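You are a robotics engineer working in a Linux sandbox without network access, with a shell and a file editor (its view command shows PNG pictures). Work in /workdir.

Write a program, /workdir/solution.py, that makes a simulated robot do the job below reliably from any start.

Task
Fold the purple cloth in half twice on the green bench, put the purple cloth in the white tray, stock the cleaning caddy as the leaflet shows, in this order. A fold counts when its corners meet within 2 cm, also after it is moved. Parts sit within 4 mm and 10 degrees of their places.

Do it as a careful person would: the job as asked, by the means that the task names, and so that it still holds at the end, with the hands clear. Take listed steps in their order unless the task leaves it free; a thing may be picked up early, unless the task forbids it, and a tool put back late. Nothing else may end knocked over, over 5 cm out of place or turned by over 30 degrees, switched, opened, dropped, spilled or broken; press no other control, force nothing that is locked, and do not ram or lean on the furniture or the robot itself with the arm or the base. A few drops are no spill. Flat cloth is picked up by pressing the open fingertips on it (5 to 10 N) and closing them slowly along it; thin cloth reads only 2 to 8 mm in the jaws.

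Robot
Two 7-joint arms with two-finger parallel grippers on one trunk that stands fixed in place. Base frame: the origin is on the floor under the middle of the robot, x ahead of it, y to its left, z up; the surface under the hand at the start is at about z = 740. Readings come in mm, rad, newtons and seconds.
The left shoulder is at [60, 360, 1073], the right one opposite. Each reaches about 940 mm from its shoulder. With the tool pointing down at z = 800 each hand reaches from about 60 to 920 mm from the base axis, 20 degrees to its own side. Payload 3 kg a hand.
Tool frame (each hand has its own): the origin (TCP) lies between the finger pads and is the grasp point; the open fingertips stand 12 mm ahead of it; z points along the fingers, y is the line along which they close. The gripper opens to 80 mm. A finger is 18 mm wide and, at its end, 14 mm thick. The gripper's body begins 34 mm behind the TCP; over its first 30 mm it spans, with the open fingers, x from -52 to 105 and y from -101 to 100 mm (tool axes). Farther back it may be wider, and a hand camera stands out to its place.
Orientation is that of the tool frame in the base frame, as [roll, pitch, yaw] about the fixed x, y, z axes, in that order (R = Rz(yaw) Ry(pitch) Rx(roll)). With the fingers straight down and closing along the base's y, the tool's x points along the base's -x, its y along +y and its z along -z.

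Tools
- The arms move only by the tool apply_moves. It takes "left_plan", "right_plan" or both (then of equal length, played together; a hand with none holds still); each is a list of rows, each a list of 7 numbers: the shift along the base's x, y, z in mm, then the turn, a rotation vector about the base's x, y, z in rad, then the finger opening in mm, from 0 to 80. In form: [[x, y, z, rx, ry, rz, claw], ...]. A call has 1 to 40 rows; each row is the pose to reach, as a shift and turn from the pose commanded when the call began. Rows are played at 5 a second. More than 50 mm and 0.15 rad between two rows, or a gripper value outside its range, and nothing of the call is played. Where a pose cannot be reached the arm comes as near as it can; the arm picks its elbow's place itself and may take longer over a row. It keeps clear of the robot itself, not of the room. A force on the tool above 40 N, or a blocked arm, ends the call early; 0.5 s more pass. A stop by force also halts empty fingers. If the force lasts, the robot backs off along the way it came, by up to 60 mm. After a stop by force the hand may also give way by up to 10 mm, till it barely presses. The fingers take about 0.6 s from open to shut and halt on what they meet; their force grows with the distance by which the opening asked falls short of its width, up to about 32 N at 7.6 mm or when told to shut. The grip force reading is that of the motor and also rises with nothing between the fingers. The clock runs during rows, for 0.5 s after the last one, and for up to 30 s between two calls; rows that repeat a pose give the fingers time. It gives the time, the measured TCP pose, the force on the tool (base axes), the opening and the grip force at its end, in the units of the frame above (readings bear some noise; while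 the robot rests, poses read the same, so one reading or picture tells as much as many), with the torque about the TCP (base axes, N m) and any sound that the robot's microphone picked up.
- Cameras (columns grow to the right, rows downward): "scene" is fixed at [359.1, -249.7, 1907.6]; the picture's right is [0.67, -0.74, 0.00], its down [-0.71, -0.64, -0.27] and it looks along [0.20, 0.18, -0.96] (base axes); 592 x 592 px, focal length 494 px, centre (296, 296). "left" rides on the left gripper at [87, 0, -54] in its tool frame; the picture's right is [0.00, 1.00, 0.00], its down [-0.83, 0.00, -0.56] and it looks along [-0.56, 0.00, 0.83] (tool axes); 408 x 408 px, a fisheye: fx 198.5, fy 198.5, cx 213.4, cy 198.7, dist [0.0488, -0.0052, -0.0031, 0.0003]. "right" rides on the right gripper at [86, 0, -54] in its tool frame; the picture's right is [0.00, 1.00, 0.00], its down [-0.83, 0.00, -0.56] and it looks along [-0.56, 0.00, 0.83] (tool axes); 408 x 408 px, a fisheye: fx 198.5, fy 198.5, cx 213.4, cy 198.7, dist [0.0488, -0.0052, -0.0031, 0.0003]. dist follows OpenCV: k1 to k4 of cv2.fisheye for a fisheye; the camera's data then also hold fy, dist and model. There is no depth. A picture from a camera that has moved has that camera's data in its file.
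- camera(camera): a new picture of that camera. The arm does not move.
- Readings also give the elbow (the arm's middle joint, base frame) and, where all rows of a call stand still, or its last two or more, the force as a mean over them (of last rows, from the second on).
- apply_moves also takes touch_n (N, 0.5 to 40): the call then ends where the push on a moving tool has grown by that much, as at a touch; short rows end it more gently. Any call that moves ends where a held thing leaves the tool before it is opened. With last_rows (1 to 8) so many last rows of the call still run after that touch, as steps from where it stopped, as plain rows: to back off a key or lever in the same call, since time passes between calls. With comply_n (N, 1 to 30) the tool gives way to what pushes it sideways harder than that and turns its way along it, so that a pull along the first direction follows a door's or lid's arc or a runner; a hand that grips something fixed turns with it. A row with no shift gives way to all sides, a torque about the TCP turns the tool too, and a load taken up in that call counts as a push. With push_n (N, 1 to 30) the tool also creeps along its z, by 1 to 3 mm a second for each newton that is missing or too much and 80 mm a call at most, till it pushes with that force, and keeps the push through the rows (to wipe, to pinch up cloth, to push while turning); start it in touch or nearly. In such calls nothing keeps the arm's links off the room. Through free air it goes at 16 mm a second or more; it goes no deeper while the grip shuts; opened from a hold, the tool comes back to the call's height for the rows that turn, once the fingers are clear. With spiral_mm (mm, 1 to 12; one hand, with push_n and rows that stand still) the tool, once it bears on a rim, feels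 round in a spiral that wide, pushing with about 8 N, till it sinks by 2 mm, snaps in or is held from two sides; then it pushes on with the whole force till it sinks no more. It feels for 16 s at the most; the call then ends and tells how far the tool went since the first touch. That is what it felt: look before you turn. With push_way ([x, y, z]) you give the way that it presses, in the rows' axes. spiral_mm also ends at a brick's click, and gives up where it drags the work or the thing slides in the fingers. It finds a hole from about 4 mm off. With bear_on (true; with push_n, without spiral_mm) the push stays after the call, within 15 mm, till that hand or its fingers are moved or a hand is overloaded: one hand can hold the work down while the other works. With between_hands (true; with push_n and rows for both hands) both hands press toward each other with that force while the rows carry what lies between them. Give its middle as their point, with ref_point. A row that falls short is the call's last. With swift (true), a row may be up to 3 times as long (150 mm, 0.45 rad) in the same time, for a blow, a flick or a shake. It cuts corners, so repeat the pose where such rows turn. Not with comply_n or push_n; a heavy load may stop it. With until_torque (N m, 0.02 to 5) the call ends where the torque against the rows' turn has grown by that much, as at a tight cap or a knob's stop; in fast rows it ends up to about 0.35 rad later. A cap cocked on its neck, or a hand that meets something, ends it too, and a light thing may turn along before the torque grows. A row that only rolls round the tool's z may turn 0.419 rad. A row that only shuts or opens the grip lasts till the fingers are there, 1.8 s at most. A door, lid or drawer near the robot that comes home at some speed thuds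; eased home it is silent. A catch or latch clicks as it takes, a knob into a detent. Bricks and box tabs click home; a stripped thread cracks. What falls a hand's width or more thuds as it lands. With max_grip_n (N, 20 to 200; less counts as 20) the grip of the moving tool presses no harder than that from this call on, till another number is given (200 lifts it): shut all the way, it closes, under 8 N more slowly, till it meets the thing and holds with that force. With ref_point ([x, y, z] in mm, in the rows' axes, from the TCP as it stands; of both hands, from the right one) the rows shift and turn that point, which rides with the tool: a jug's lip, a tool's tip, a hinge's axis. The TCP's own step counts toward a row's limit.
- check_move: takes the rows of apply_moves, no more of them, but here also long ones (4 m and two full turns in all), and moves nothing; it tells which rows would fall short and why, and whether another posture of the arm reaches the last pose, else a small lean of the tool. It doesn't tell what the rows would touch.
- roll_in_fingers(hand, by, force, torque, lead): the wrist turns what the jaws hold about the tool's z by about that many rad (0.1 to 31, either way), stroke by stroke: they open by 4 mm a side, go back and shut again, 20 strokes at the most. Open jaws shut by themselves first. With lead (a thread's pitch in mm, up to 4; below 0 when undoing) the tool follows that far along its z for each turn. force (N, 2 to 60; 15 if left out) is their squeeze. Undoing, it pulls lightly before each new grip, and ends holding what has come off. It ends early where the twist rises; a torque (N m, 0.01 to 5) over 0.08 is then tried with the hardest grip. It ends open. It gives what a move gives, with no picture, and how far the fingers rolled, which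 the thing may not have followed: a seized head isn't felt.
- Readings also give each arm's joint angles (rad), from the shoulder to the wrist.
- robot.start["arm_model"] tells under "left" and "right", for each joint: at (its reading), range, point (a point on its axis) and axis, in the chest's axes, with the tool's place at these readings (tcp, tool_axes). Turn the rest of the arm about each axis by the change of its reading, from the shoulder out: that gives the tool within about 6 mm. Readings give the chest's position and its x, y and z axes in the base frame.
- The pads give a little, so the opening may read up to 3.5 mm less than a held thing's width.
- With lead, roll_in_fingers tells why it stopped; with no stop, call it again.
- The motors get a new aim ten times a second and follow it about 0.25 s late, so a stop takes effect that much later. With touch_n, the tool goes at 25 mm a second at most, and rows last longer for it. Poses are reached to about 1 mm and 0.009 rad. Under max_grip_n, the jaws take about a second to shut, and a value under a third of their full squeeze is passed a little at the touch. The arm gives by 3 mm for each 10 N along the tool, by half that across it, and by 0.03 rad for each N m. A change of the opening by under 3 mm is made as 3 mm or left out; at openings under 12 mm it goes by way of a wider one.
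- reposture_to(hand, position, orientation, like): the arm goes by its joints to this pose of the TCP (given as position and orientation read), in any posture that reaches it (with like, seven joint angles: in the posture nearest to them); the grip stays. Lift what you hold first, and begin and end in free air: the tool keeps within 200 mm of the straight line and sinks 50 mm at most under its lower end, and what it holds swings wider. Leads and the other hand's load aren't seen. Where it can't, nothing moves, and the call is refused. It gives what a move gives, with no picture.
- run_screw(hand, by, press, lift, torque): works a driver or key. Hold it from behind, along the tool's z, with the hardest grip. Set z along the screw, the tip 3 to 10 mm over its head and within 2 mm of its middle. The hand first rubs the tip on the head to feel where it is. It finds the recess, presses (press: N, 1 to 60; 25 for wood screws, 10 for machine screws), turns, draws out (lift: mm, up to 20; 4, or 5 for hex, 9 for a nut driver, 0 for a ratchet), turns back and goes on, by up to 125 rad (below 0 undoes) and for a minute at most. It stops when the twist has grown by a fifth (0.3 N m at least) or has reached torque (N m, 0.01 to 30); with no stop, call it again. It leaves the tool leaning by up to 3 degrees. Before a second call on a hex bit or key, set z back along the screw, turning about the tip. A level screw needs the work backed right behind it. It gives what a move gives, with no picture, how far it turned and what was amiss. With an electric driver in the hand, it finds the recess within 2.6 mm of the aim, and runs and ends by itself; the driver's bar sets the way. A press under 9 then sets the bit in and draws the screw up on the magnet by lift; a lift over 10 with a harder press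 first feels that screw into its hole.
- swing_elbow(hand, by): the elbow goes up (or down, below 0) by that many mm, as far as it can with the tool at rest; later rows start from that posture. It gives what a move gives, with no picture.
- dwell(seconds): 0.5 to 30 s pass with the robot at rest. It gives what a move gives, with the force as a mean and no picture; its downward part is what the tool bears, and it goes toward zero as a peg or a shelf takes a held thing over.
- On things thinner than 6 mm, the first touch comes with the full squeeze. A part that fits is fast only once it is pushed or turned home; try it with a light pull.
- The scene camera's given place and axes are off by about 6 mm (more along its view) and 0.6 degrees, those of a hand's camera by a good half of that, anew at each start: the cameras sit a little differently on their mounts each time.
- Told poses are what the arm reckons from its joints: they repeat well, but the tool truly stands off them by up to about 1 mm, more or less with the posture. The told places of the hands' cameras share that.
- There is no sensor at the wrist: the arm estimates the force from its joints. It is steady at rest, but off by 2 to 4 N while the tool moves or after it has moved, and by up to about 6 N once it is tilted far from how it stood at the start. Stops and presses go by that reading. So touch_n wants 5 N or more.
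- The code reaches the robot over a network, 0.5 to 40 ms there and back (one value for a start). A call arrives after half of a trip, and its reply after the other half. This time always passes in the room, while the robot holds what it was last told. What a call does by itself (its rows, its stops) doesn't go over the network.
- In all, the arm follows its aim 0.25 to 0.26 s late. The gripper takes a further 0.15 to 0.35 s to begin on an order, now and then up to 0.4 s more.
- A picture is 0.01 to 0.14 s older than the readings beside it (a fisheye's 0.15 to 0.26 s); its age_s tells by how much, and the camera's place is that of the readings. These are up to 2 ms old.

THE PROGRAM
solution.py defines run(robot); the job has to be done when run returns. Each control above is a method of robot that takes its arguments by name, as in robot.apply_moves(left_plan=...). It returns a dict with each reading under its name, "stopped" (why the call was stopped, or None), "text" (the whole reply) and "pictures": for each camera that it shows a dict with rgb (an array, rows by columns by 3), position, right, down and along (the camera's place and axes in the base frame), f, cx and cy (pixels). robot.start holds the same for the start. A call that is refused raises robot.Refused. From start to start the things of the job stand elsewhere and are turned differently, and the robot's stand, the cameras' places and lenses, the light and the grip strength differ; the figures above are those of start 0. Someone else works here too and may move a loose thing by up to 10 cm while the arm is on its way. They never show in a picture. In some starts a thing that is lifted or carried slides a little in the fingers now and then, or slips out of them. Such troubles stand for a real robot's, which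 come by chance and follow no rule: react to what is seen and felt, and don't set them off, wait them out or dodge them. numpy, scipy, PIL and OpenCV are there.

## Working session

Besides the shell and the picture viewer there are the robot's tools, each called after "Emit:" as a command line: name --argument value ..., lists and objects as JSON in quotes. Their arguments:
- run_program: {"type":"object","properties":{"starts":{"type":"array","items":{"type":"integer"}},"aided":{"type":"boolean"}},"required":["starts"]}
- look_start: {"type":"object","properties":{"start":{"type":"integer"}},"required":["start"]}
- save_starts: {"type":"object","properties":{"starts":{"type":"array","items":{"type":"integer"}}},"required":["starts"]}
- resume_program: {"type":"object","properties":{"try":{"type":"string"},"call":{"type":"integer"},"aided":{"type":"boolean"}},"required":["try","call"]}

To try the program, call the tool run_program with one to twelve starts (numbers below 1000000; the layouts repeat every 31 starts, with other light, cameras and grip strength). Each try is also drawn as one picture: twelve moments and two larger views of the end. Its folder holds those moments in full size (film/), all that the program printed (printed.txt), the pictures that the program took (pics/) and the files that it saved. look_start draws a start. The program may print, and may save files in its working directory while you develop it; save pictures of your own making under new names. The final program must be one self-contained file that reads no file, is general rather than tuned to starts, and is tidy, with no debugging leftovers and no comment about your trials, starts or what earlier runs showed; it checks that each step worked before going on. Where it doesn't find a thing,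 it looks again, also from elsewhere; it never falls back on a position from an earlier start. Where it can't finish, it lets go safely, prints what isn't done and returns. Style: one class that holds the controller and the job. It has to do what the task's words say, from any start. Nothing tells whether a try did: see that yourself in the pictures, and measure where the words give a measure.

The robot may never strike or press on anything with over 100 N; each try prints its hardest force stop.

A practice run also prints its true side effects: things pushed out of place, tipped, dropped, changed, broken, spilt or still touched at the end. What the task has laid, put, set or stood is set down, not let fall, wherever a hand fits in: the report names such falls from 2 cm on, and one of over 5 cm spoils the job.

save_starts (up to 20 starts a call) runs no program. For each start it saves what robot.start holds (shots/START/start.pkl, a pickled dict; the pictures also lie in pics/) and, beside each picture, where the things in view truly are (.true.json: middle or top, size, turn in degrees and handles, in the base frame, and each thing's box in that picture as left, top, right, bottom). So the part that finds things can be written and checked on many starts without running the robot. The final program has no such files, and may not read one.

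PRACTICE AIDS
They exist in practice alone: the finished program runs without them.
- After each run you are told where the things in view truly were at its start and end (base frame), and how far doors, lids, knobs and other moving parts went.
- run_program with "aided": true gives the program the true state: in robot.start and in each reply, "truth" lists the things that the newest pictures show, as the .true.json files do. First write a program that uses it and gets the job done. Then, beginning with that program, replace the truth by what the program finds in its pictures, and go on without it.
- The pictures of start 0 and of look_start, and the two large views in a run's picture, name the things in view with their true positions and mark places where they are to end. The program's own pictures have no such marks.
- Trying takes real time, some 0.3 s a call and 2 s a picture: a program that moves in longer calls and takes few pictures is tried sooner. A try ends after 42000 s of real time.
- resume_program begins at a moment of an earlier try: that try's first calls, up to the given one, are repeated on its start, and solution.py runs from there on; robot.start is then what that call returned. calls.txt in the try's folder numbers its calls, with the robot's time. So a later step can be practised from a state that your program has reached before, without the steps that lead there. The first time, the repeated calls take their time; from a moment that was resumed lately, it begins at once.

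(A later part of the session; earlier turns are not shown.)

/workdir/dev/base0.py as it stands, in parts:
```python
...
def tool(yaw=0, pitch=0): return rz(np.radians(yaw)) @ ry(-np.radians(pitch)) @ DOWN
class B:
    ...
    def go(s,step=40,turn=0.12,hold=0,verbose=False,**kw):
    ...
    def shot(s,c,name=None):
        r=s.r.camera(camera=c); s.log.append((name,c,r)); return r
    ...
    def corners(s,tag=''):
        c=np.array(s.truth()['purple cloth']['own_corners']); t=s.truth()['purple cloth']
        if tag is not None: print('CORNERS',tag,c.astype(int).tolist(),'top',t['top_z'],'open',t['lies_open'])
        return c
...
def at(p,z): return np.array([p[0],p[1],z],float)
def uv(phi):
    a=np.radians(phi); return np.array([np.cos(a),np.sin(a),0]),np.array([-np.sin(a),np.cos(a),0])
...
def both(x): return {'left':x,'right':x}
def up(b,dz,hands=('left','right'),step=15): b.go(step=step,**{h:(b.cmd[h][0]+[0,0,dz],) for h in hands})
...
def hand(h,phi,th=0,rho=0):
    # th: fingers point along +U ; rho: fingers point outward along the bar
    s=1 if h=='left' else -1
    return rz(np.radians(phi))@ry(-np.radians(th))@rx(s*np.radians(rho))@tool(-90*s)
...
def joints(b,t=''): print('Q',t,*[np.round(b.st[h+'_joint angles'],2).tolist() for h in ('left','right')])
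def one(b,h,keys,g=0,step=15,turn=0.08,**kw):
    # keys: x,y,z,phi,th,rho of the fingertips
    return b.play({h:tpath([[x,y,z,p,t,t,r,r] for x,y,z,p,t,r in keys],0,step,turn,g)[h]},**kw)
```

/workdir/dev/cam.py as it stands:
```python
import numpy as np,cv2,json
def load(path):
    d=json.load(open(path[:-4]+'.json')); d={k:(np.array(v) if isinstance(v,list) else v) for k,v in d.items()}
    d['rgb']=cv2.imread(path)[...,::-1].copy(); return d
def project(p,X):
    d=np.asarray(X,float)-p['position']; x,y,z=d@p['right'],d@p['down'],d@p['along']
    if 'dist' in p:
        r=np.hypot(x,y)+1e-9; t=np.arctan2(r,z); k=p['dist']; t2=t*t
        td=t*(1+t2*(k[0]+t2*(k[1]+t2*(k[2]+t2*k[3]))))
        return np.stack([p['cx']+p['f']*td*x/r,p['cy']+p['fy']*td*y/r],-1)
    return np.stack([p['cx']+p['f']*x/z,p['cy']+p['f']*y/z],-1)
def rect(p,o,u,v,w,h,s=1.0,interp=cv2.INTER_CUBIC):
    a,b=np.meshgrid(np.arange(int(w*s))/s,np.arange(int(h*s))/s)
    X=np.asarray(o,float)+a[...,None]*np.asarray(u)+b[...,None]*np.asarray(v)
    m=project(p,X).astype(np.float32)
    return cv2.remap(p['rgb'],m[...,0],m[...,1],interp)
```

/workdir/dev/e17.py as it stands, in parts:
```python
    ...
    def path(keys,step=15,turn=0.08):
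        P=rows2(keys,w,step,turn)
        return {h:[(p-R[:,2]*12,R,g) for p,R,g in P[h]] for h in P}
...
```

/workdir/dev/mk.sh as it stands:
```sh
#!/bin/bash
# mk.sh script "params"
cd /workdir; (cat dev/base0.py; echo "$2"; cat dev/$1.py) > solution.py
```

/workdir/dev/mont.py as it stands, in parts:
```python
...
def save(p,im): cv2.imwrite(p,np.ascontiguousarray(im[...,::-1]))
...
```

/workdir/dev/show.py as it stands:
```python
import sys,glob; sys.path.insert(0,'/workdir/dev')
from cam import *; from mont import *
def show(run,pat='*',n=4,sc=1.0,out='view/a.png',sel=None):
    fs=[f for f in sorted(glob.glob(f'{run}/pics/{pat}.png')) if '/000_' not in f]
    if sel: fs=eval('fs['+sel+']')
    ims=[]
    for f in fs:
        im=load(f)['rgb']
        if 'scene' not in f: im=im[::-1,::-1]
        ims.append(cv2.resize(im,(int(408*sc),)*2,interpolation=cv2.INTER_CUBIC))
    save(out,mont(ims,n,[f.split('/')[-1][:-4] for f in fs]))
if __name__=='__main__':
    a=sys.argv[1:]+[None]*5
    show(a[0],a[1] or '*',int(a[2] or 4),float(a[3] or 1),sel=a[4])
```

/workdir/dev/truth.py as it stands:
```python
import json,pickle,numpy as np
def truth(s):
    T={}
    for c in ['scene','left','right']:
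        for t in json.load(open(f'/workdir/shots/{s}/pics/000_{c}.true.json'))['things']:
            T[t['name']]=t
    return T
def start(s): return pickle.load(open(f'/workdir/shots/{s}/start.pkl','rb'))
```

View /workdir/view/a.png

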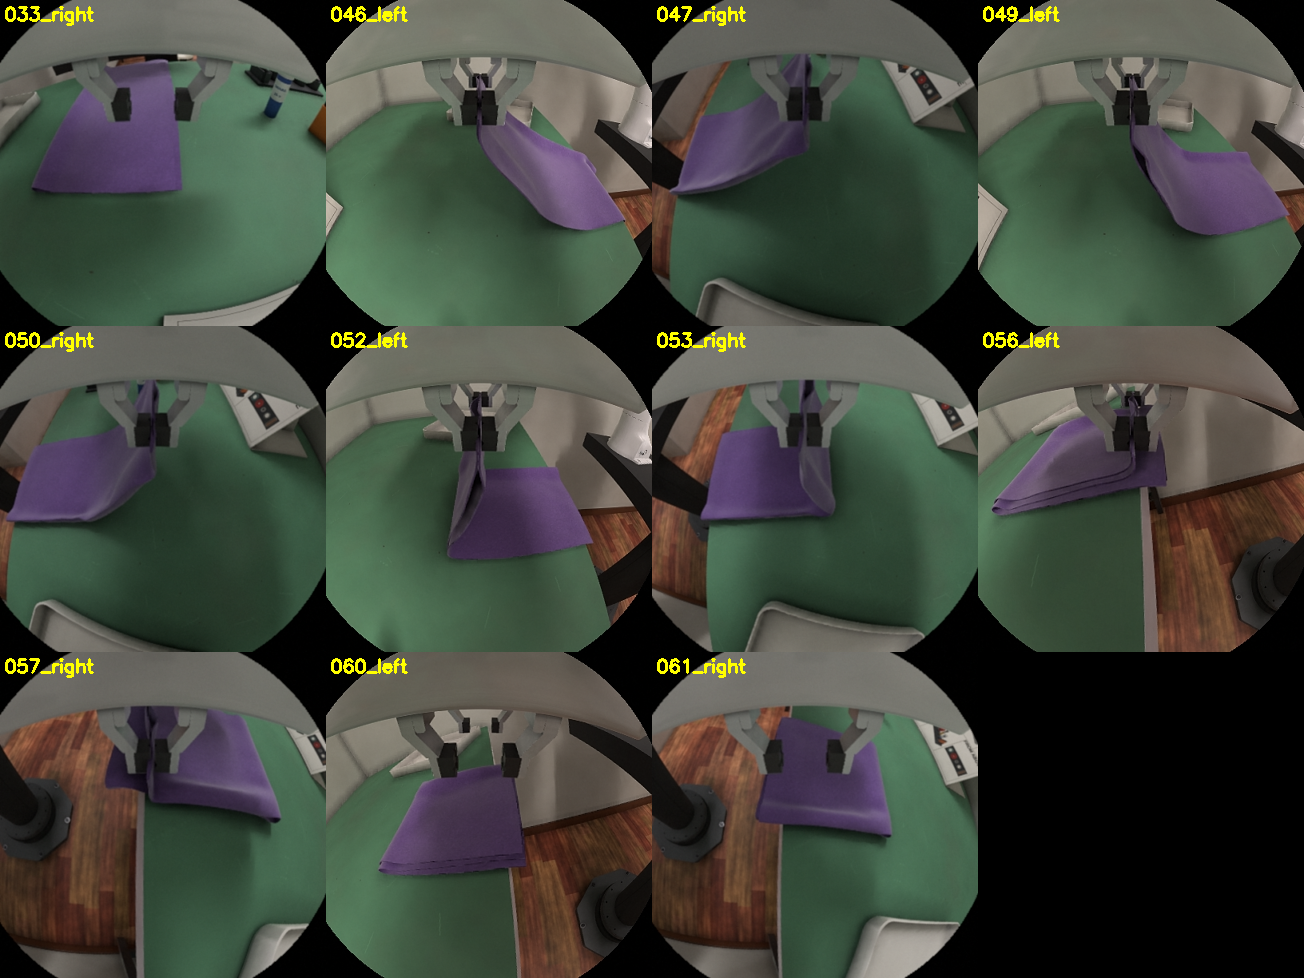

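```bash
cd /workdir; cat > dev/e26.py <<'E'
def run(robot):
    b=B(robot); XE=452; b.gap=both(30)
    a1,b1,b0,a0=b.corners()
    y=-17-OFF; g=64; r=R0
    b.go(left=([520,140,950],tool(-90)),right=([480,y,880],hand('right',0,10,25)))
    one(b,'right',[[480,y,870,0,10,25],[440,y,840,0,30,25],[425,y,800,0,60,r],[425,y,750,0,60,r],[445,y,743,0,60,r]],g)
    b.shot('right'); joints(b)
    b.go(hold=2,right=(None,None,0)); b.corners(); print(b.st['right_finger_gap'],b.st['right_grip_force'])
    one(b,'right',[[445,y,743,0,60,r],[450,y,800,0,55,r],[480,y,900,0,30,22],[520,y,H,0,20,R1]]); b.corners(); b.shot('left'); b.shot('right')
    c=np.array([625,-454,744.]); ph=-19; U,V=uv(ph); c=c+V*(88-OFF)
    K=[[520,y,H,0,20,R1],[*at(c+U*145-V*SK,H),ph,20,R1],[*at(c+U*145-V*SK,Z0),ph,20,R1]]
    one(b,'right',K,step=25); b.corners(); b.shot('right')
    K=[K[-1],[*at(c+U*90-V*SK*.75,Z0-5),ph,20,R1],[*at(c+U*20-V*SK*.45,860),ph,20,R1]]
    one(b,'right',K,step=10); b.corners(); b.shot('right')
    K=[K[-1],[*at(c-U*40-V*SK*.2,800),ph,20,R1],[*at(c-U*70,775),ph,20,R1],[*at(c-U*86,757),ph,20,R1]]
    one(b,'right',K,step=10); b.corners(); b.shot('right')
    b.go(hold=2,right=(b.cmd['right'][0]+[0,0,3],None,20)); up(b,120,('right',)); b.corners(); b.shot('right'); joints(b)
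E
bash dev/mk.sh e26 "OFF=65;H=990;Z0=922;R0=15;R1=15;SK=30"
```

```text
(no output)
```

Emit:
resume_program --try "031_start0" --call 45 --aided true

```text
start 0: the program ran to its end; ended at 109 s after 16 calls; force stops 0; side effects: none; picture: runs/032_start0/film.png
truly, at the start (base frame, mm): purple cloth middle [683.0, -84.0, 741.0], its own corners [[472.0, 55.0, 741.0], [542.0, -293.0, 741.0], [891.0, -219.0, 741.0], [823.0, 120.0, 741.0]], 100% lying open; green bench top [797.0, 283.0, 740.0], turned -90.0 degrees; tray top [625.0, -454.0, 744.0], turned -109.0 degrees; teal mister middle [757.0, 320.0, 794.0], turned -142.0 degrees; red dust blower middle [660.0, 394.0, 799.0], turned 12.0 degrees; yellow lens brush middle [721.0, 376.0, 792.0], turned -72.0 degrees; blue swab tube middle [675.0, 146.0, 781.0], turned 41.0 degrees; orange squeegee middle [726.0, 232.0, 771.0], turned -53.0 degrees; white mister cap middle [857.0, 288.0, 753.0], turned 81.0 degrees; cleaning caddy middle [547.0, 288.0, 757.0], turned -90.0 degrees; brass thumb nut middle [599.0, 538.0, 753.0], turned -90.0 degrees; brass thumb nut middle [547.0, 578.0, 753.0], turned -90.0 degrees
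truly, at the end (base frame, mm): purple cloth middle [601.0, -442.0, 747.0], its own corners [[548.0, -341.0, 750.0], [545.0, -336.0, 745.0], [548.0, -330.0, 747.0], [547.0, -337.0, 748.0]], 27% lying open; green bench top [797.0, 283.0, 740.0], turned -90.0 degrees; tray top [625.0, -454.0, 744.0], turned -109.0 degrees; teal mister middle [757.0, 320.0, 794.0], turned -142.0 degrees; yellow lens brush middle [721.0, 376.0, 792.0], turned -72.0 degrees; blue swab tube middle [675.0, 146.0, 781.0], turned 41.0 degrees; orange squeegee middle [726.0, 232.0, 771.0], turned -53.0 degrees; white mister cap middle [857.0, 288.0, 753.0], turned 81.0 degrees; white tray middle [625.0, -454.0, 755.0], turned -109.0 degrees; cleaning caddy middle [547.0, 288.0, 757.0], turned -90.0 degrees
CORNERS  [[433, -21, 746], [431, -18, 736], [432, -11, 739], [431, -18, 742]] top 764.0 open 0.26
Q  [-1.01, 0.72, 1.52, 2.28, -0.87, 1.03, -0.53] [2.17, 1.33, -1.07, 2.48, -0.67, -0.02, 0.77]
CORNERS  [[433, -23, 755], [429, -20, 741], [430, -12, 743], [430, -20, 750]] top 764.0 open 0.26
4.3 31.6
CORNERS  [[515, -23, 1006], [475, -46, 989], [481, -30, 989], [510, -20, 1004]] top 1009.0 open 0.11
CORNERS  [[777, -452, 939], [729, -461, 922], [741, -447, 922], [775, -448, 937]] top 943.0 open 0.11
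CORNERS  [[659, -393, 872], [618, -405, 854], [622, -396, 857], [651, -390, 870]] top 880.0 open 0.15
CORNERS  [[565, -350, 777], [549, -341, 761], [552, -335, 765], [554, -344, 769]] top 777.0 open 0.25
CORNERS  [[548, -341, 750], [545, -336, 745], [548, -330, 747], [547, -337, 748]] top 758.0 open 0.27
Q  [-1.01, 0.72, 1.52, 2.28, -0.87, 1.03, -0.53] [1.35, 0.46, -1.28, 2.58, 0.18, 0.23, -1.22]
```

```bash
cd /workdir; python dev/show.py runs/032_start0 '*' 4 0.8 '-7:'
```

```text
(no output)
```

View /workdir/view/a.png

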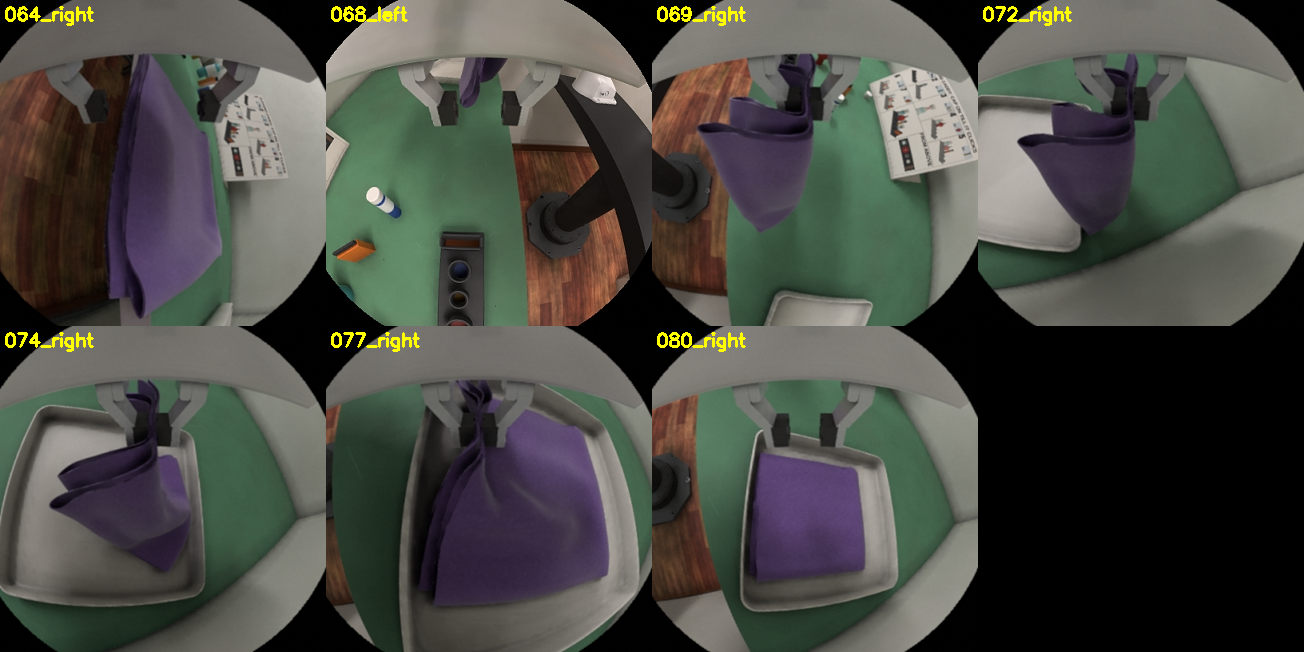

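```bash
cd /workdir; ls runs/004_start0/pics | grep png; python dev/show.py runs/004_start0 '*' 4 0.9; cat runs/004_start0/printed.txt | cut -c1-200 | head -20
```

```text
000_left.png
000_right.png
000_scene.png
002_scene.png
004_left.png
006_left.png
009_left.png
012_left.png
015_left.png
018_left.png
/workdir/runs/004_start0 ['.link', 'solution.py', 'printed.txt', 'pics'] True
[{'name': 'purple cloth', 'centre': [683.0, -84.0, 741.0], 'corners': [[891.0, -219.0, 741.0], [823.0, 120.0, 741.0], [472.0, 55.0, 741.0], [542.0, -293.0, 741.0]], 'top_z': 750.0, 'own_corners': [[47
  t3.1 left pos [560.2, 288.1, 999.8] err [ 0.2  0.1 -0.2] F [-0.3, -0.8, -0.2] gap 80.0 0.0 
  t3.1 right pos [400.6, -448.8, 1050.1] err [0.6 1.2 0.1] F [-0.6, -0.4, 0.0] gap 80.0 0.1 
      ["left joints allow a turn about the tool's z of: [3.665, -1.92]", "right joints allow a turn about the tool's z of: [3.316, -4.363]"]
time: 3.1
left_position: [560.2, 288.1, 999.8]
left_orientation: [3.141, 0.0, -3.141]
left_force: [-0.3, -0.8, -0.2]
left_wrist_torque: [0.45, -0.08, 0.04]
left_finger_gap: 80.0
left_grip_force: 0.0
left_joint angles: [0.051, -0.037, 0.093, 2.311, 0.005, 0.869, 0.138]
left_elbow: [130.0, 349.0, 1391.9]
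right_position: [400.6, -448.8, 1050.1]
right_orientation: [3.142, 0.0, 3.141]
right_force: [-0.6, -0.4, 0.0]
right_wrist_torque: [-0.01, -0.16, 0.18]
right_finger_gap: 80.0
right_grip_force: 0.1
```

View /workdir/view/a.png

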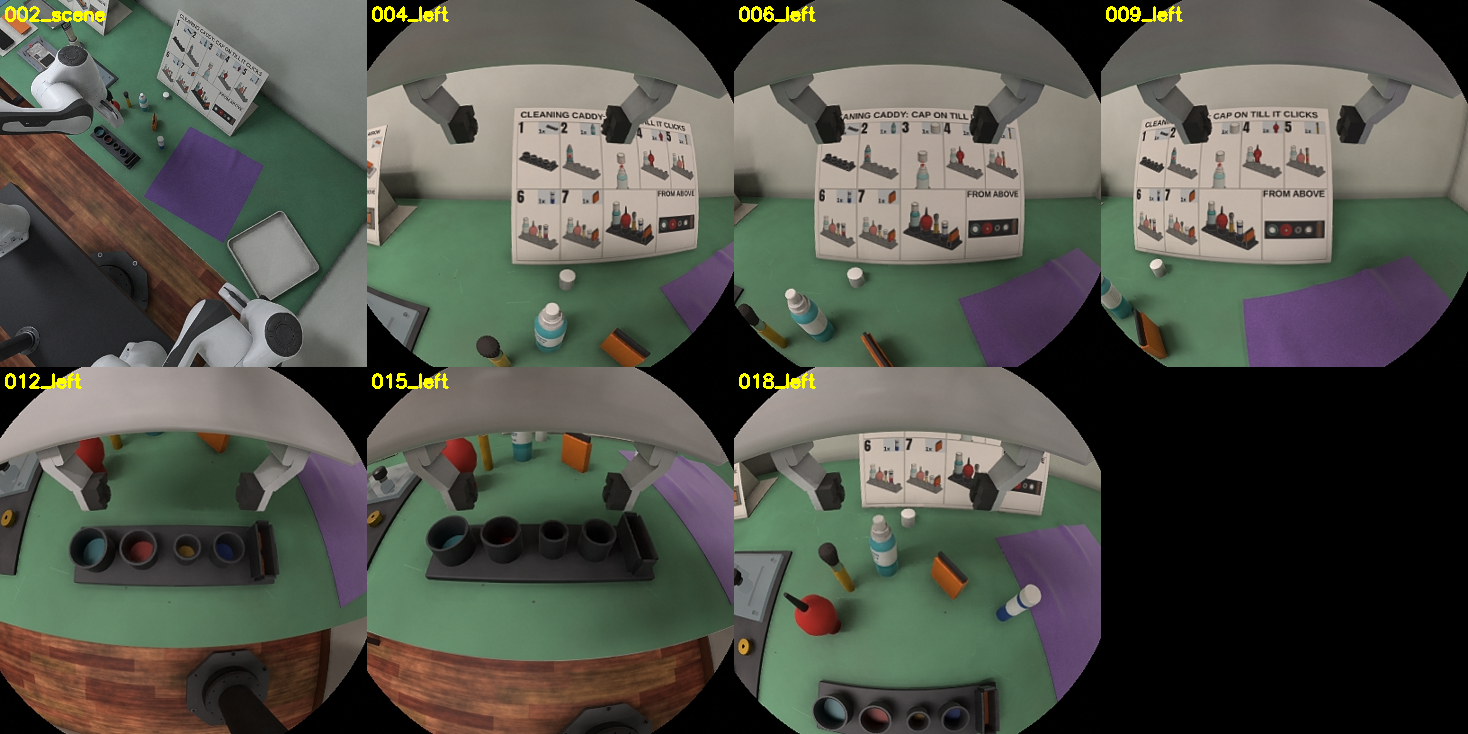

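```bash
cd /workdir; cat > dev/t1.py <<'E'
import sys; sys.path.insert(0,'/workdir/dev')
from cam import *; from mont import *
P={k:load(f'runs/004_start0/pics/{k}_left.png') for k in ('004','006','009','012','015','018')}
ims=[]
def side(p,c,w=80,h=140,s=3):
    d=np.array([c[0],c[1],0.])-p['position']*[1,1,0]; d/=np.linalg.norm(d); r=np.cross(d,[0,0,1.])
    return rect(p,np.array([c[0],c[1],740+h-10.])-r*w/2,r,[0,0,-1.],w,h,s)
for k,c in [('018',(757,320)),('018',(660,394)),('018',(721,376)),('018',(675,146)),('018',(726,232)),('018',(857,288))]:
    ims.append(side(P[k],c))
a=np.hstack(ims)
b=rect(P['012'],[547+50,288+130,774],[0,-1,0],[-1,0,0],260,100,3)
c=cv2.resize(P['009']['rgb'][::-1,::-1][115:300,30:260],None,fx=2.85,fy=2.85,interpolation=cv2.INTER_CUBIC)
W=a.shape[1]; o=np.zeros((a.shape[0]+c.shape[0],W,3),np.uint8); o[:a.shape[0]]=a; o[420:420+300,:780]=b; o[420:,782:782+c.shape[1]]=c[:,:W-782]
save('view/a.png',o)
E
python dev/t1.py
```

```text
(no output)
```

View /workdir/view/a.png

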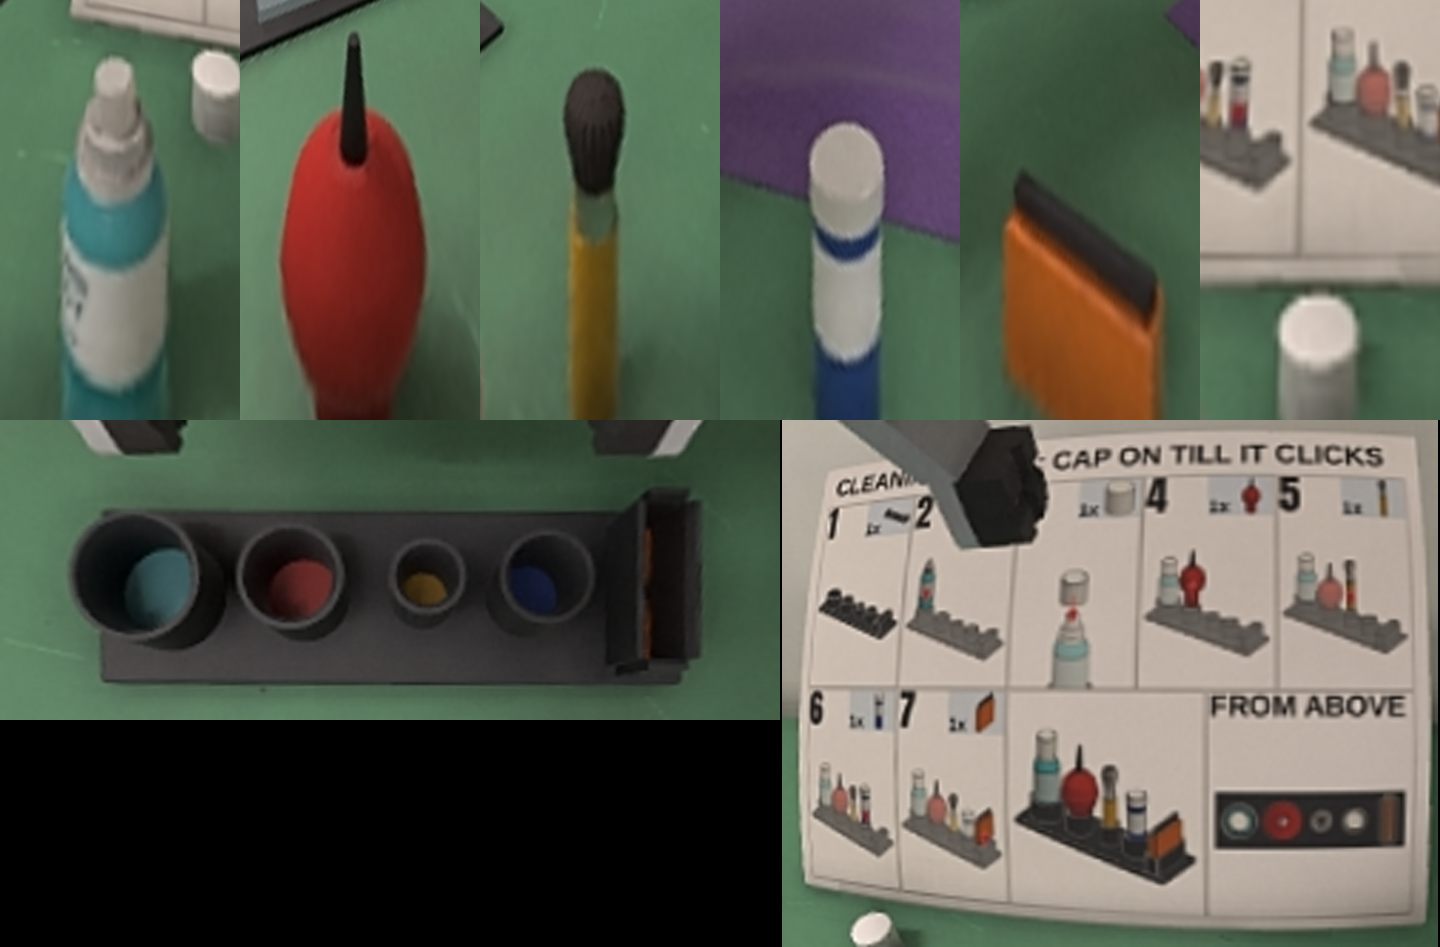

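```bash
cd /workdir; cat > dev/e27.py <<'E'
def run(robot):
    b=B(robot)
    b.go(left=([540,400,1000],tool(0,20)),right=([450,-250,1050],))
    b.go(left=([560,400,880],tool(0,50))); b.shot('left')
    b.go(left=([640,300,880],tool(0,50))); b.shot('left')
    b.go(left=([600,150,870],tool(0,50))); b.shot('left')
    b.go(left=([600,150,980],tool(0,20)))
    b.go(left=([520,288,900],tool(0,0))); b.shot('left')
    b.go(left=([560,288,880],tool(0,-15))); b.shot('left')
    b.go(left=([550,150,1050],tool(0,0)))
    b.go(right=([550,-130,1080],tool(90,55))); b.shot('right')
    b.go(left=([550,150,1050],tool(-90,0))); b.shot('right')
    b.go(left=([550,150,1050],tool(90,0))); b.shot('right')
    b.go(left=([550,150,1050],tool(0,0),0),hold=2); b.shot('right')
E
bash dev/mk.sh e27 ""
cat > dev/t2.py <<'E'
import sys; sys.path.insert(0,'/workdir/dev')
from truth import *
N=['teal mister','white mister cap','red dust blower','yellow lens brush','blue swab tube','orange squeegee']
for s in range(31):
    T=truth(s); P=[np.array(T[n]['centre'][:2]) if n in T else np.array([np.nan]*2) for n in N]; yb=T['green bench']['top'][1]
    o=f'{s:2d} Yb{yb:.0f} '
    for i,p in enumerate(P):
        d=[(np.linalg.norm(p-q),N[j].split()[-1][:2]) for j,q in enumerate(P) if j>i]
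        m=min(d) if d else (0,'')
        o+=f'| {p[0]:.0f},{p[1]-yb:4.0f} r{np.linalg.norm(p-[60,360]):.0f} '+(f'{m[1]}{m[0]:3.0f} ' if d else f"yaw{T[N[5]]['yaw']:.0f}" if N[5] in T else '')
    print(o)
E
python dev/t2.py
```

```text
 0 Yb283 | 757,  37 r698 br 67 | 857,   5 r800 sq142 | 660, 111 r601 br 64 | 721,  93 r661 sq144 | 675,-137 r651 sq100 | 726, -51 r678 yaw-53
 1 Yb383 | 804, 120 r758 tu 75 | 639,-105 r585 sq104 | 670, 138 r631 tu112 | 725,  -5 r665 sq 52 | 754,  64 r699 sq123 | 731, -57 r672 yaw-104
 2 Yb283 | 761, -31 r709 ca 96 | 857, -36 r805 bl 96 | 834,-129 r801 tu100 | 678,  64 r618 sq111 | 734,-137 r707 sq130 | 645, -42 r597 yaw-56
 3 Yb333 | 766,  -7 r707 tu 52 | 806, 186 r763 bl 76 | 738, 152 r689 tu134 | 784, -69 r730 tu108 | 721,  19 r661 sq129 | 656, -93 r608 yaw-82
 4 Yb283 | 725,  10 r668 br 84 | 877,  15 r819 bl 70 | 815, -17 r761 br 88 | 746, -71 r702 sq 88 | 631, 119 r573 sq210 | 660, -89 r623 yaw-49
 5 Yb333 | 812,  43 r752 tu 82 | 680,-130 r640 sq 80 | 747, 111 r692 br124 | 652,  31 r592 sq105 | 767, -25 r709 sq148 | 626, -71 r574 yaw-59
 6 Yb333 | 759,  73 r701 bl 85 | 741, -97 r692 tu 68 | 770, -11 r711 tu 89 | 653,  81 r595 tu137 | 691, -51 r636 sq 53 | 672,-100 r625 yaw-64
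 7 Yb283 | 701,  22 r643 br106 | 833, 147 r776 bl161 | 672, 142 r615 br217 | 655, -74 r614 sq104 | 801, -37 r750 sq110 | 743,-130 r714 yaw-45
 8 Yb383 | 770, -52 r711 tu 88 | 712,  31 r654 br 76 | 807,  62 r752 tu169 | 637,  41 r581 sq166 | 842,-103 r786 sq144 | 698,-113 r644 yaw-83
 9 Yb383 | 665,  85 r615 bl124 | 710,-102 r655 br 47 | 785,  53 r729 tu 75 | 667, -82 r610 sq 77 | 796, -21 r736 sq 69 | 729, -37 r669 yaw-63
10 Yb383 | 797, 153 r758 bl 83 | 715,  16 r656 tu 90 | 714, 150 r676 tu145 | 751, -85 r694 sq125 | 803,  35 r745 sq208 | 626, -75 r568 yaw-103
11 Yb283 | 857,  68 r797 br 81 | 804,-102 r765 sq 64 | 684,  83 r624 br 94 | 776,  63 r716 sq107 | 723,-144 r699 sq114 | 777, -44 r727 yaw-95
12 Yb383 | 660, 137 r621 ca164 | 817,  91 r766 bl 91 | 771,  12 r712 br113 | 693, -70 r635 sq 59 | 828, -99 r772 sq164 | 666,-122 r614 yaw-92Traceback (most recent call last):
  File "/workdir/dev/t2.py", line 5, in <module>
    T=truth(s); P=[np.array(T[n]['centre'][:2]) if n in T else np.array([np.nan]*2) for n in N]; yb=T['green bench']['top'][1]
                                                                                                    ~^^^^^^^^^^^^^^^
KeyError: 'green bench'
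```

Emit:
run_program --starts '[0]' --aided true

```text
start 0: the program ran to its end; ended at 30 s after 21 calls; force stops 0; side effects: none; picture: runs/033_start0/film.png
truly, at the start (base frame, mm): purple cloth middle [683.0, -84.0, 741.0], its own corners [[472.0, 55.0, 741.0], [542.0, -293.0, 741.0], [891.0, -219.0, 741.0], [823.0, 120.0, 741.0]], 100% lying open; green bench top [797.0, 283.0, 740.0], turned -90.0 degrees; tray top [625.0, -454.0, 744.0], turned -109.0 degrees; teal mister middle [757.0, 320.0, 794.0], turned -142.0 degrees; red dust blower middle [660.0, 394.0, 799.0], turned 12.0 degrees; yellow lens brush middle [721.0, 376.0, 792.0], turned -72.0 degrees; blue swab tube middle [675.0, 146.0, 781.0], turned 41.0 degrees; orange squeegee middle [726.0, 232.0, 771.0], turned -53.0 degrees; white mister cap middle [857.0, 288.0, 753.0], turned 81.0 degrees; cleaning caddy middle [547.0, 288.0, 757.0], turned -90.0 degrees; brass thumb nut middle [599.0, 538.0, 753.0], turned -90.0 degrees; brass thumb nut middle [547.0, 578.0, 753.0], turned -90.0 degrees
truly, at the end (base frame, mm): purple cloth middle [683.0, -84.0, 741.0], its own corners [[472.0, 55.0, 741.0], [542.0, -293.0, 741.0], [891.0, -219.0, 741.0], [823.0, 120.0, 741.0]], 100% lying open; green bench top [797.0, 283.0, 740.0], turned -90.0 degrees; tray top [625.0, -454.0, 744.0], turned -109.0 degrees; teal mister middle [757.0, 320.0, 794.0], turned -142.0 degrees; red dust blower middle [660.0, 394.0, 799.0], turned 12.0 degrees; yellow lens brush middle [721.0, 376.0, 792.0], turned -72.0 degrees; blue swab tube middle [675.0, 146.0, 781.0], turned 41.0 degrees; orange squeegee middle [726.0, 232.0, 771.0], turned -53.0 degrees; white mister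 cap middle [857.0, 288.0, 753.0], turned 81.0 degrees; cleaning caddy middle [547.0, 288.0, 757.0], turned -90.0 degrees
```

```bash
cd /workdir; python dev/show.py runs/033_start0 '*' 3 1.15
```

```text
(no output)
```

View /workdir/view/a.png

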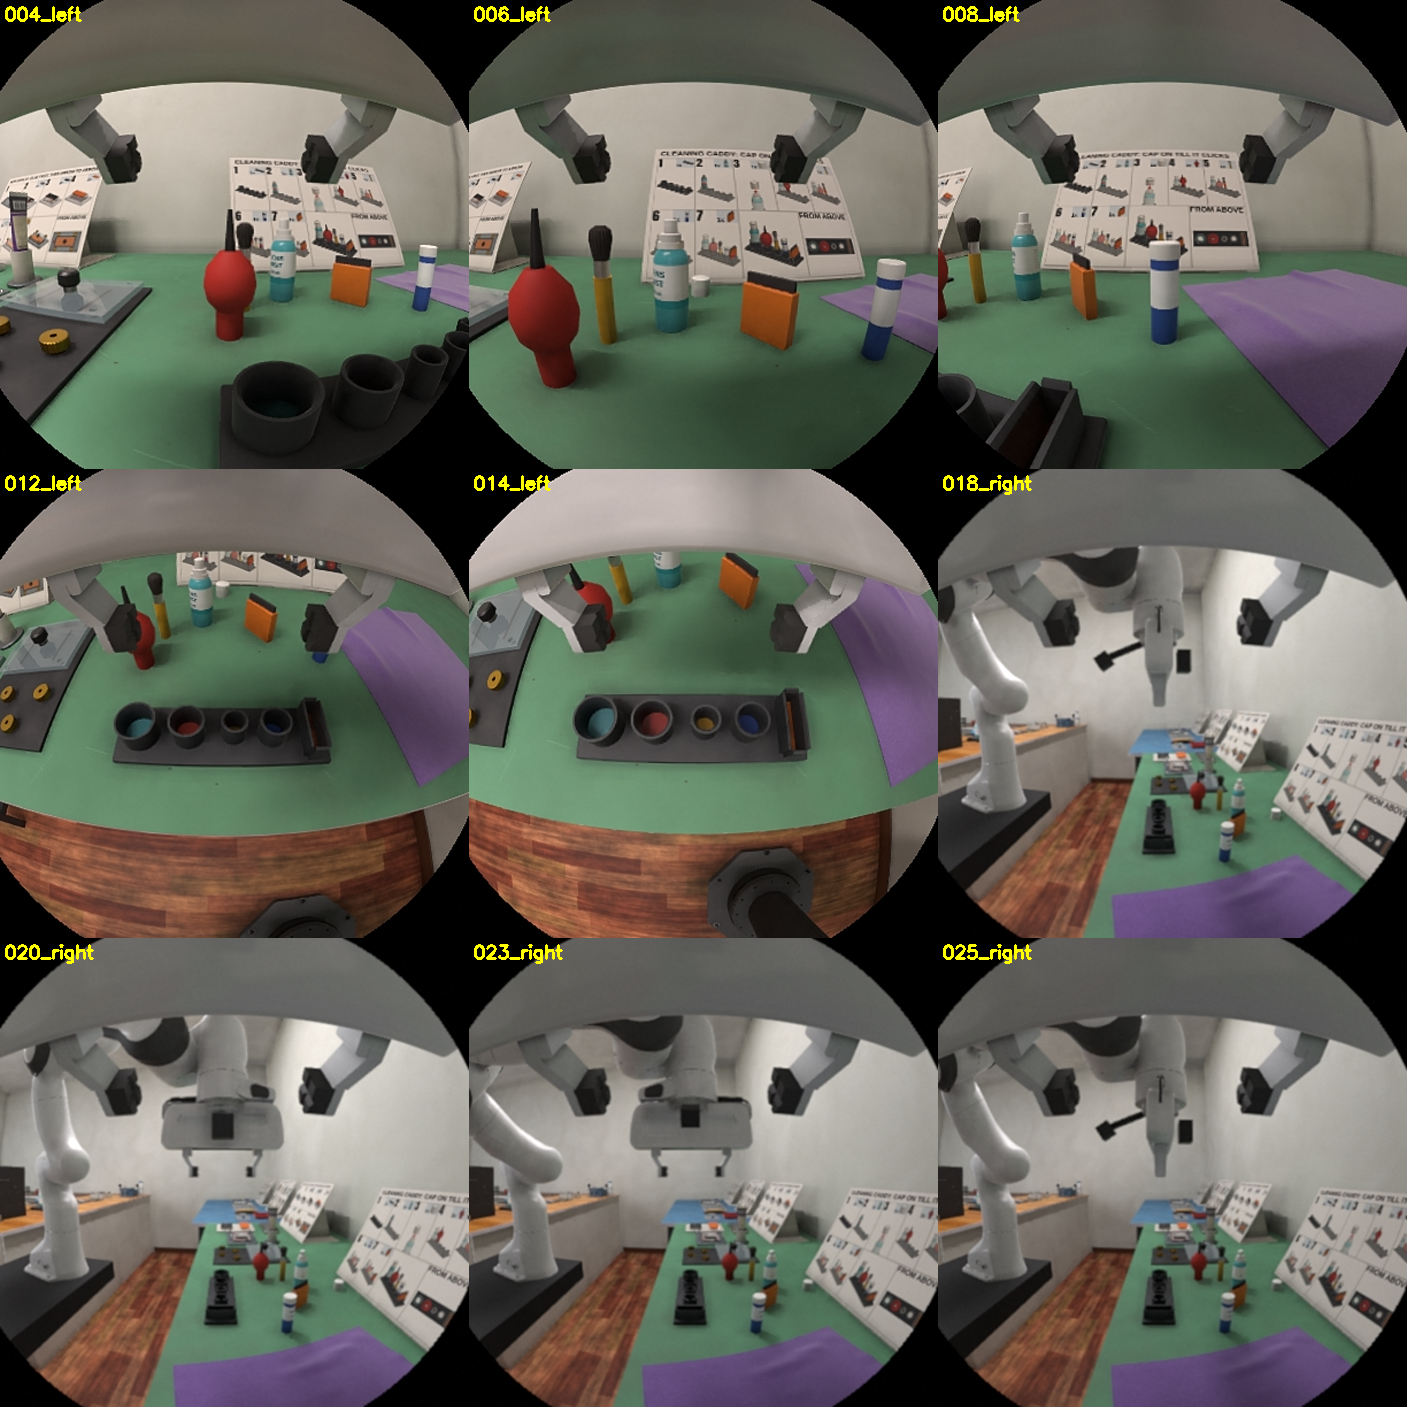

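```bash
cd /workdir; cat > dev/t1.py <<'E'
import sys; sys.path.insert(0,'/workdir/dev')
from cam import *; from mont import *
P={k[:3]:load(f'runs/033_start0/pics/{k}.png') for k in ('004_left','006_left','008_left','012_left','014_left','018_right','020_right','023_right')}
def grid(im,s,x0,z1,step=10):
    im=im.copy(); h,w=im.shape[:2]
    for z in range(z1,z1-int(h/s),-1):
        if z%step==0:
            y=int((z1-z)*s); cv2.line(im,(0,y),(8 if z%20 else w,y),(255,255,0),1)
            if z%20==0: cv2.putText(im,str(z),(0,y-2),0,0.4,(255,255,0),1)
    for x in range(x0,x0+int(w/s)):
        if x%step==0:
            c=int((x-x0)*s); cv2.line(im,(c,0),(c,h if x%20==0 else 8),(255,255,0) if x else (0,255,255),1)
    return im
def side(p,c,w=60,h=140,s=4):
    d=np.array([c[0],c[1],0.])-p['position']*[1,1,0]; d/=np.linalg.norm(d); r=np.cross(d,[0,0,1.])
    im=rect(p,np.array([c[0],c[1],740+h-10.])-r*w/2,r,[0,0,-1.],w,h,s)
    return (0.6*im+0.4*grid(im,s,-w//2,h-10)).astype(np.uint8)
ims=[side(P[k],c) for k,c in [('006',(757,320)),('004',(660,394)),('006',(721,376)),('008',(675,146)),('008',(726,232)),('006',(857,288))]]
a=np.hstack(ims)
g=[]
for k in ('018','020','023'):
    im=rect(P[k],[550-120,150,1050+160],[1,0,0],[0,0,-1],240,200,2); g.append((0.6*im+0.4*grid(im,2,-120,160)).astype(np.uint8))
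save('view/a.png',np.vstack([a,np.hstack(g)]))
E
python dev/t1.py; sed -i "s/yb=T\['green bench'\]\['top'\]\[1\]/yb=T['cleaning caddy']['centre'][1]-5 if 'cleaning caddy' in T else 0/" dev/t2.py; python dev/t2.py | tail -18
```

```text
13 Yb233 | 668, 167 r609 tu138 | 625,  22 r575 tu 78 | 772,  -4 r724 br 75 | 746, -74 r715 sq101 | 702,  33 r649 sq119 | 645, -72 r618 yaw-104
14 Yb0 | 838, 301 r780 br 63 | 716, 180 r680 sq138 | 785, 444 r730 br116 | 781, 328 r722 sq 62 | 595, 485 r549 sq209 | 720, 318 r661 yaw-33
15 Yb383 | 667, 128 r625 br133 | 662,-139 r613 tu 69 | 843, -10 r783 tu156 | 672,  -5 r612 sq 60 | 726,-113 r672 sq123 | 625, -42 r565 yaw-86
16 Yb333 | 852,  22 r792 tu104 | 701,  18 r641 br 56 | 692,-146 r655 sq 69 | 647,   5 r587 sq 91 | 827, 123 r773 sq244 | 687, -77 r636 yaw-62
17 Yb333 | 586, 169 r545 sq130 | 632, -24 r574 sq 74 | 784, 106 r728 sq155 | 688, -95 r640 tu134 | 821, -83 r769 sq225 | 639,  50 r579 yaw-82
18 Yb0 | 640, 354 r580 br 73 | 727, 435 r671 bl155 | 808, 303 r750 tu 69 | 667, 286 r611 tu 77 | 744, 278 r689 sq130 | 637, 205 r597 yaw-102
19 Yb0 | 759, 180 r722 sq100 | 738, 378 r678 tu 56 | 851, 388 r791 br124 | 789, 281 r733 tu165 | 704, 423 r647 sq284 | 666, 142 r644 yaw-90
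20 Yb383 | 670,  98 r622 tu 90 | 866, -89 r809 bl116 | 767, -28 r707 br 67 | 749,  37 r692 tu 40 | 757,  76 r704 sq173 | 678, -78 r620 yaw-31
21 Yb0 | 652, 431 r596 tu 82 | 833, 206 r788 sq125 | 751, 329 r692 tu 94 | 659, 266 r606 sq 85 | 733, 421 r676 sq226 | 708, 196 r668 yaw-77
22 Yb0 | 840, 410 r782 br102 | 689, 410 r631 br 50 | 723, 342 r663 br 61 | 738, 401 r679 tu138 | 790, 273 r735 sq145 | 645, 278 r591 yaw-59
23 Yb0 | 754, 312 r696 tu 78 | 615, 181 r583 sq101 | 744, 117 r726 sq 95 | 665, 280 r610 tu 74 | 686, 351 r626 sq147 | 713, 207 r671 yaw-95
24 Yb283 | 812,  66 r752 tu103 | 647, -56 r602 br 64 | 754, -21 r701 br 63 | 692, -10 r638 tu102 | 712,  90 r652 sq221 | 766,-124 r734 yaw-100
25 Yb333 | 734,-147 r696 br103 | 735,   4 r675 sq 56 | 772, 135 r720 tu 96 | 687, -55 r632 sq118 | 680, 164 r635 sq198 | 791,   0 r731 yaw-43
26 Yb233 | 834, -71 r799 ca 89 | 762,-123 r745 sq 70 | 832,  94 r773 br146 | 755, -30 r713 tu 76 | 680, -42 r643 sq 66 | 694,-106 r675 yaw-53
27 Yb283 | 822,  61 r762 br 71 | 669,  66 r609 br 82 | 841, -33 r789 br136 | 751,  69 r691 sq126 | 647,-149 r629 sq116 | 702, -47 r654 yaw-55
28 Yb233 | 687, 186 r630 bl127 | 853, 143 r793 bl153 | 722,  64 r665 br156 | 667, -82 r642 sq 65 | 814,-100 r787 sq 95 | 721,-118 r705 yaw-41
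29 Yb233 | 780, -61 r744 br 84 | 691, 167 r632 bl 88 | 698,  79 r640 br 79 | 730,   7 r681 tu 60 | 693, -40 r655 sq 88 | 646,-114 r634 yaw-80
30 Yb333 | 844,  17 r784 br 80 | 812, -75 r759 bl 75 | 742,-101 r694 sq116 | 773,  54 r714 sq 75 | 700, 115 r646 sq105 | 711,  11 r651 yaw-60
```

View /workdir/view/a.png

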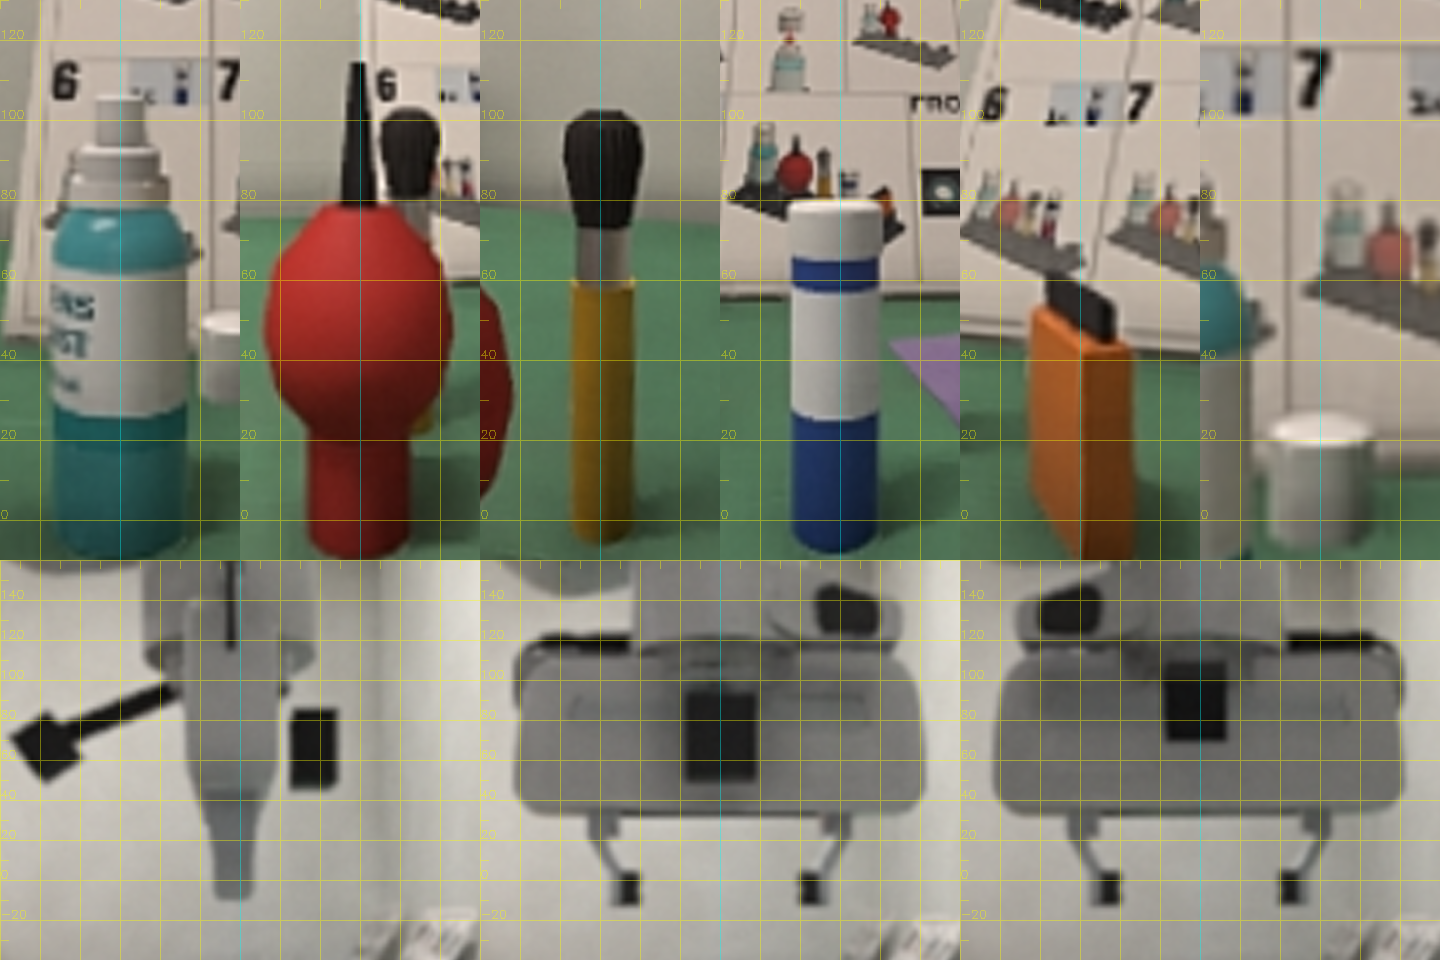

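```bash
cd /workdir; cat > dev/t3.py <<'E'
import sys; sys.path.insert(0,'/workdir/dev')
from cam import *; from mont import *; from truth import *
from scipy.spatial.transform import Rotation as Rot
np.set_printoptions(precision=3,suppress=True,linewidth=170)
ims=[]
for s in range(12):
    st=start(s)
    for h in ('left','right'):
        p=st['pictures'][h]; R=Rot.from_euler('xyz',st[h+'_orientation']).as_matrix(); t=np.array(st[h+'_position'])
        p={k:(np.array(v) if isinstance(v,list) else v) for k,v in p.items()}
        if s<4: print(s,h,R.T@(p['position']-t),R.T@p['along'],R.T@p['right'],{k:v for k,v in p.items() if k in('f','fy','cx','cy','dist')},p['rgb'].shape)
        im=rect(p,t+R@[9,70,-25],-R[:,1],R[:,2],140,55,2.6); ims.append(im)
print(p.keys())
save('view/a.png',np.vstack([np.hstack(ims[i:i+4]) for i in range(0,24,4)]))
ims=[cv2.resize(start(s)['pictures']['left']['rgb'][::-1,::-1],(240,240),interpolation=cv2.INTER_AREA) for s in range(24)]
save('view/b.png',np.vstack([np.hstack(ims[i:i+6]) for i in range(0,24,6)]))
E
python dev/t3.py
```

```text
0 left [ 86.1    -0.105 -53.7  ] [-0.563  0.     0.827] [-0.  1. -0.] {'f': 198.5, 'cx': 213.4, 'cy': 198.7, 'fy': 198.5, 'dist': array([ 0.049, -0.005, -0.003,  0.   ])} (408, 408, 3)
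0 right [ 86.     -0.073 -53.7  ] [-0.563  0.001  0.827] [-0.     1.    -0.001] {'f': 198.5, 'cx': 213.4, 'cy': 198.7, 'fy': 198.5, 'dist': array([ 0.049, -0.005, -0.003,  0.   ])} (408, 408, 3)
1 left [ 86.5    -0.217 -53.6  ] [-0.561 -0.002  0.828] [-0.     1.     0.002] {'f': 198.5, 'cx': 213.4, 'cy': 198.7, 'fy': 198.5, 'dist': array([ 0.049, -0.005, -0.003,  0.   ])} (408, 408, 3)
1 right [ 87.     -0.797 -53.9  ] [-0.561 -0.001  0.828] [-0.     1.     0.001] {'f': 198.5, 'cx': 213.4, 'cy': 198.7, 'fy': 198.5, 'dist': array([ 0.049, -0.005, -0.003,  0.   ])} (408, 408, 3)
2 left [ 86.906  -0.37  -53.326] [-0.563  0.     0.826] [0.001 1.    0.   ] {'f': 198.5, 'cx': 213.4, 'cy': 198.7, 'fy': 198.5, 'dist': array([ 0.049, -0.005, -0.003,  0.   ])} (408, 408, 3)
2 right [ 86.791  -0.716 -54.074] [-0.562 -0.001  0.827] [0.001 1.    0.001] {'f': 198.5, 'cx': 213.4, 'cy': 198.7, 'fy': 198.5, 'dist': array([ 0.049, -0.005, -0.003,  0.   ])} (408, 408, 3)
3 left [ 85.2    -0.129 -52.3  ] [-0.562 -0.     0.827] [-0.  1.  0.] {'f': 198.5, 'cx': 213.4, 'cy': 198.7, 'fy': 198.5, 'dist': array([ 0.049, -0.005, -0.003,  0.   ])} (408, 408, 3)
3 right [ 86.2    -0.473 -53.9  ] [-0.562  0.001  0.827] [-0.     1.    -0.001] {'f': 198.5, 'cx': 213.4, 'cy': 198.7, 'fy': 198.5, 'dist': array([ 0.049, -0.005, -0.003,  0.   ])} (408, 408, 3)
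dict_keys(['position', 'right', 'down', 'along', 'f', 'cx', 'cy', 'fy', 'dist', 'model', 'age_s', 'rgb'])
```

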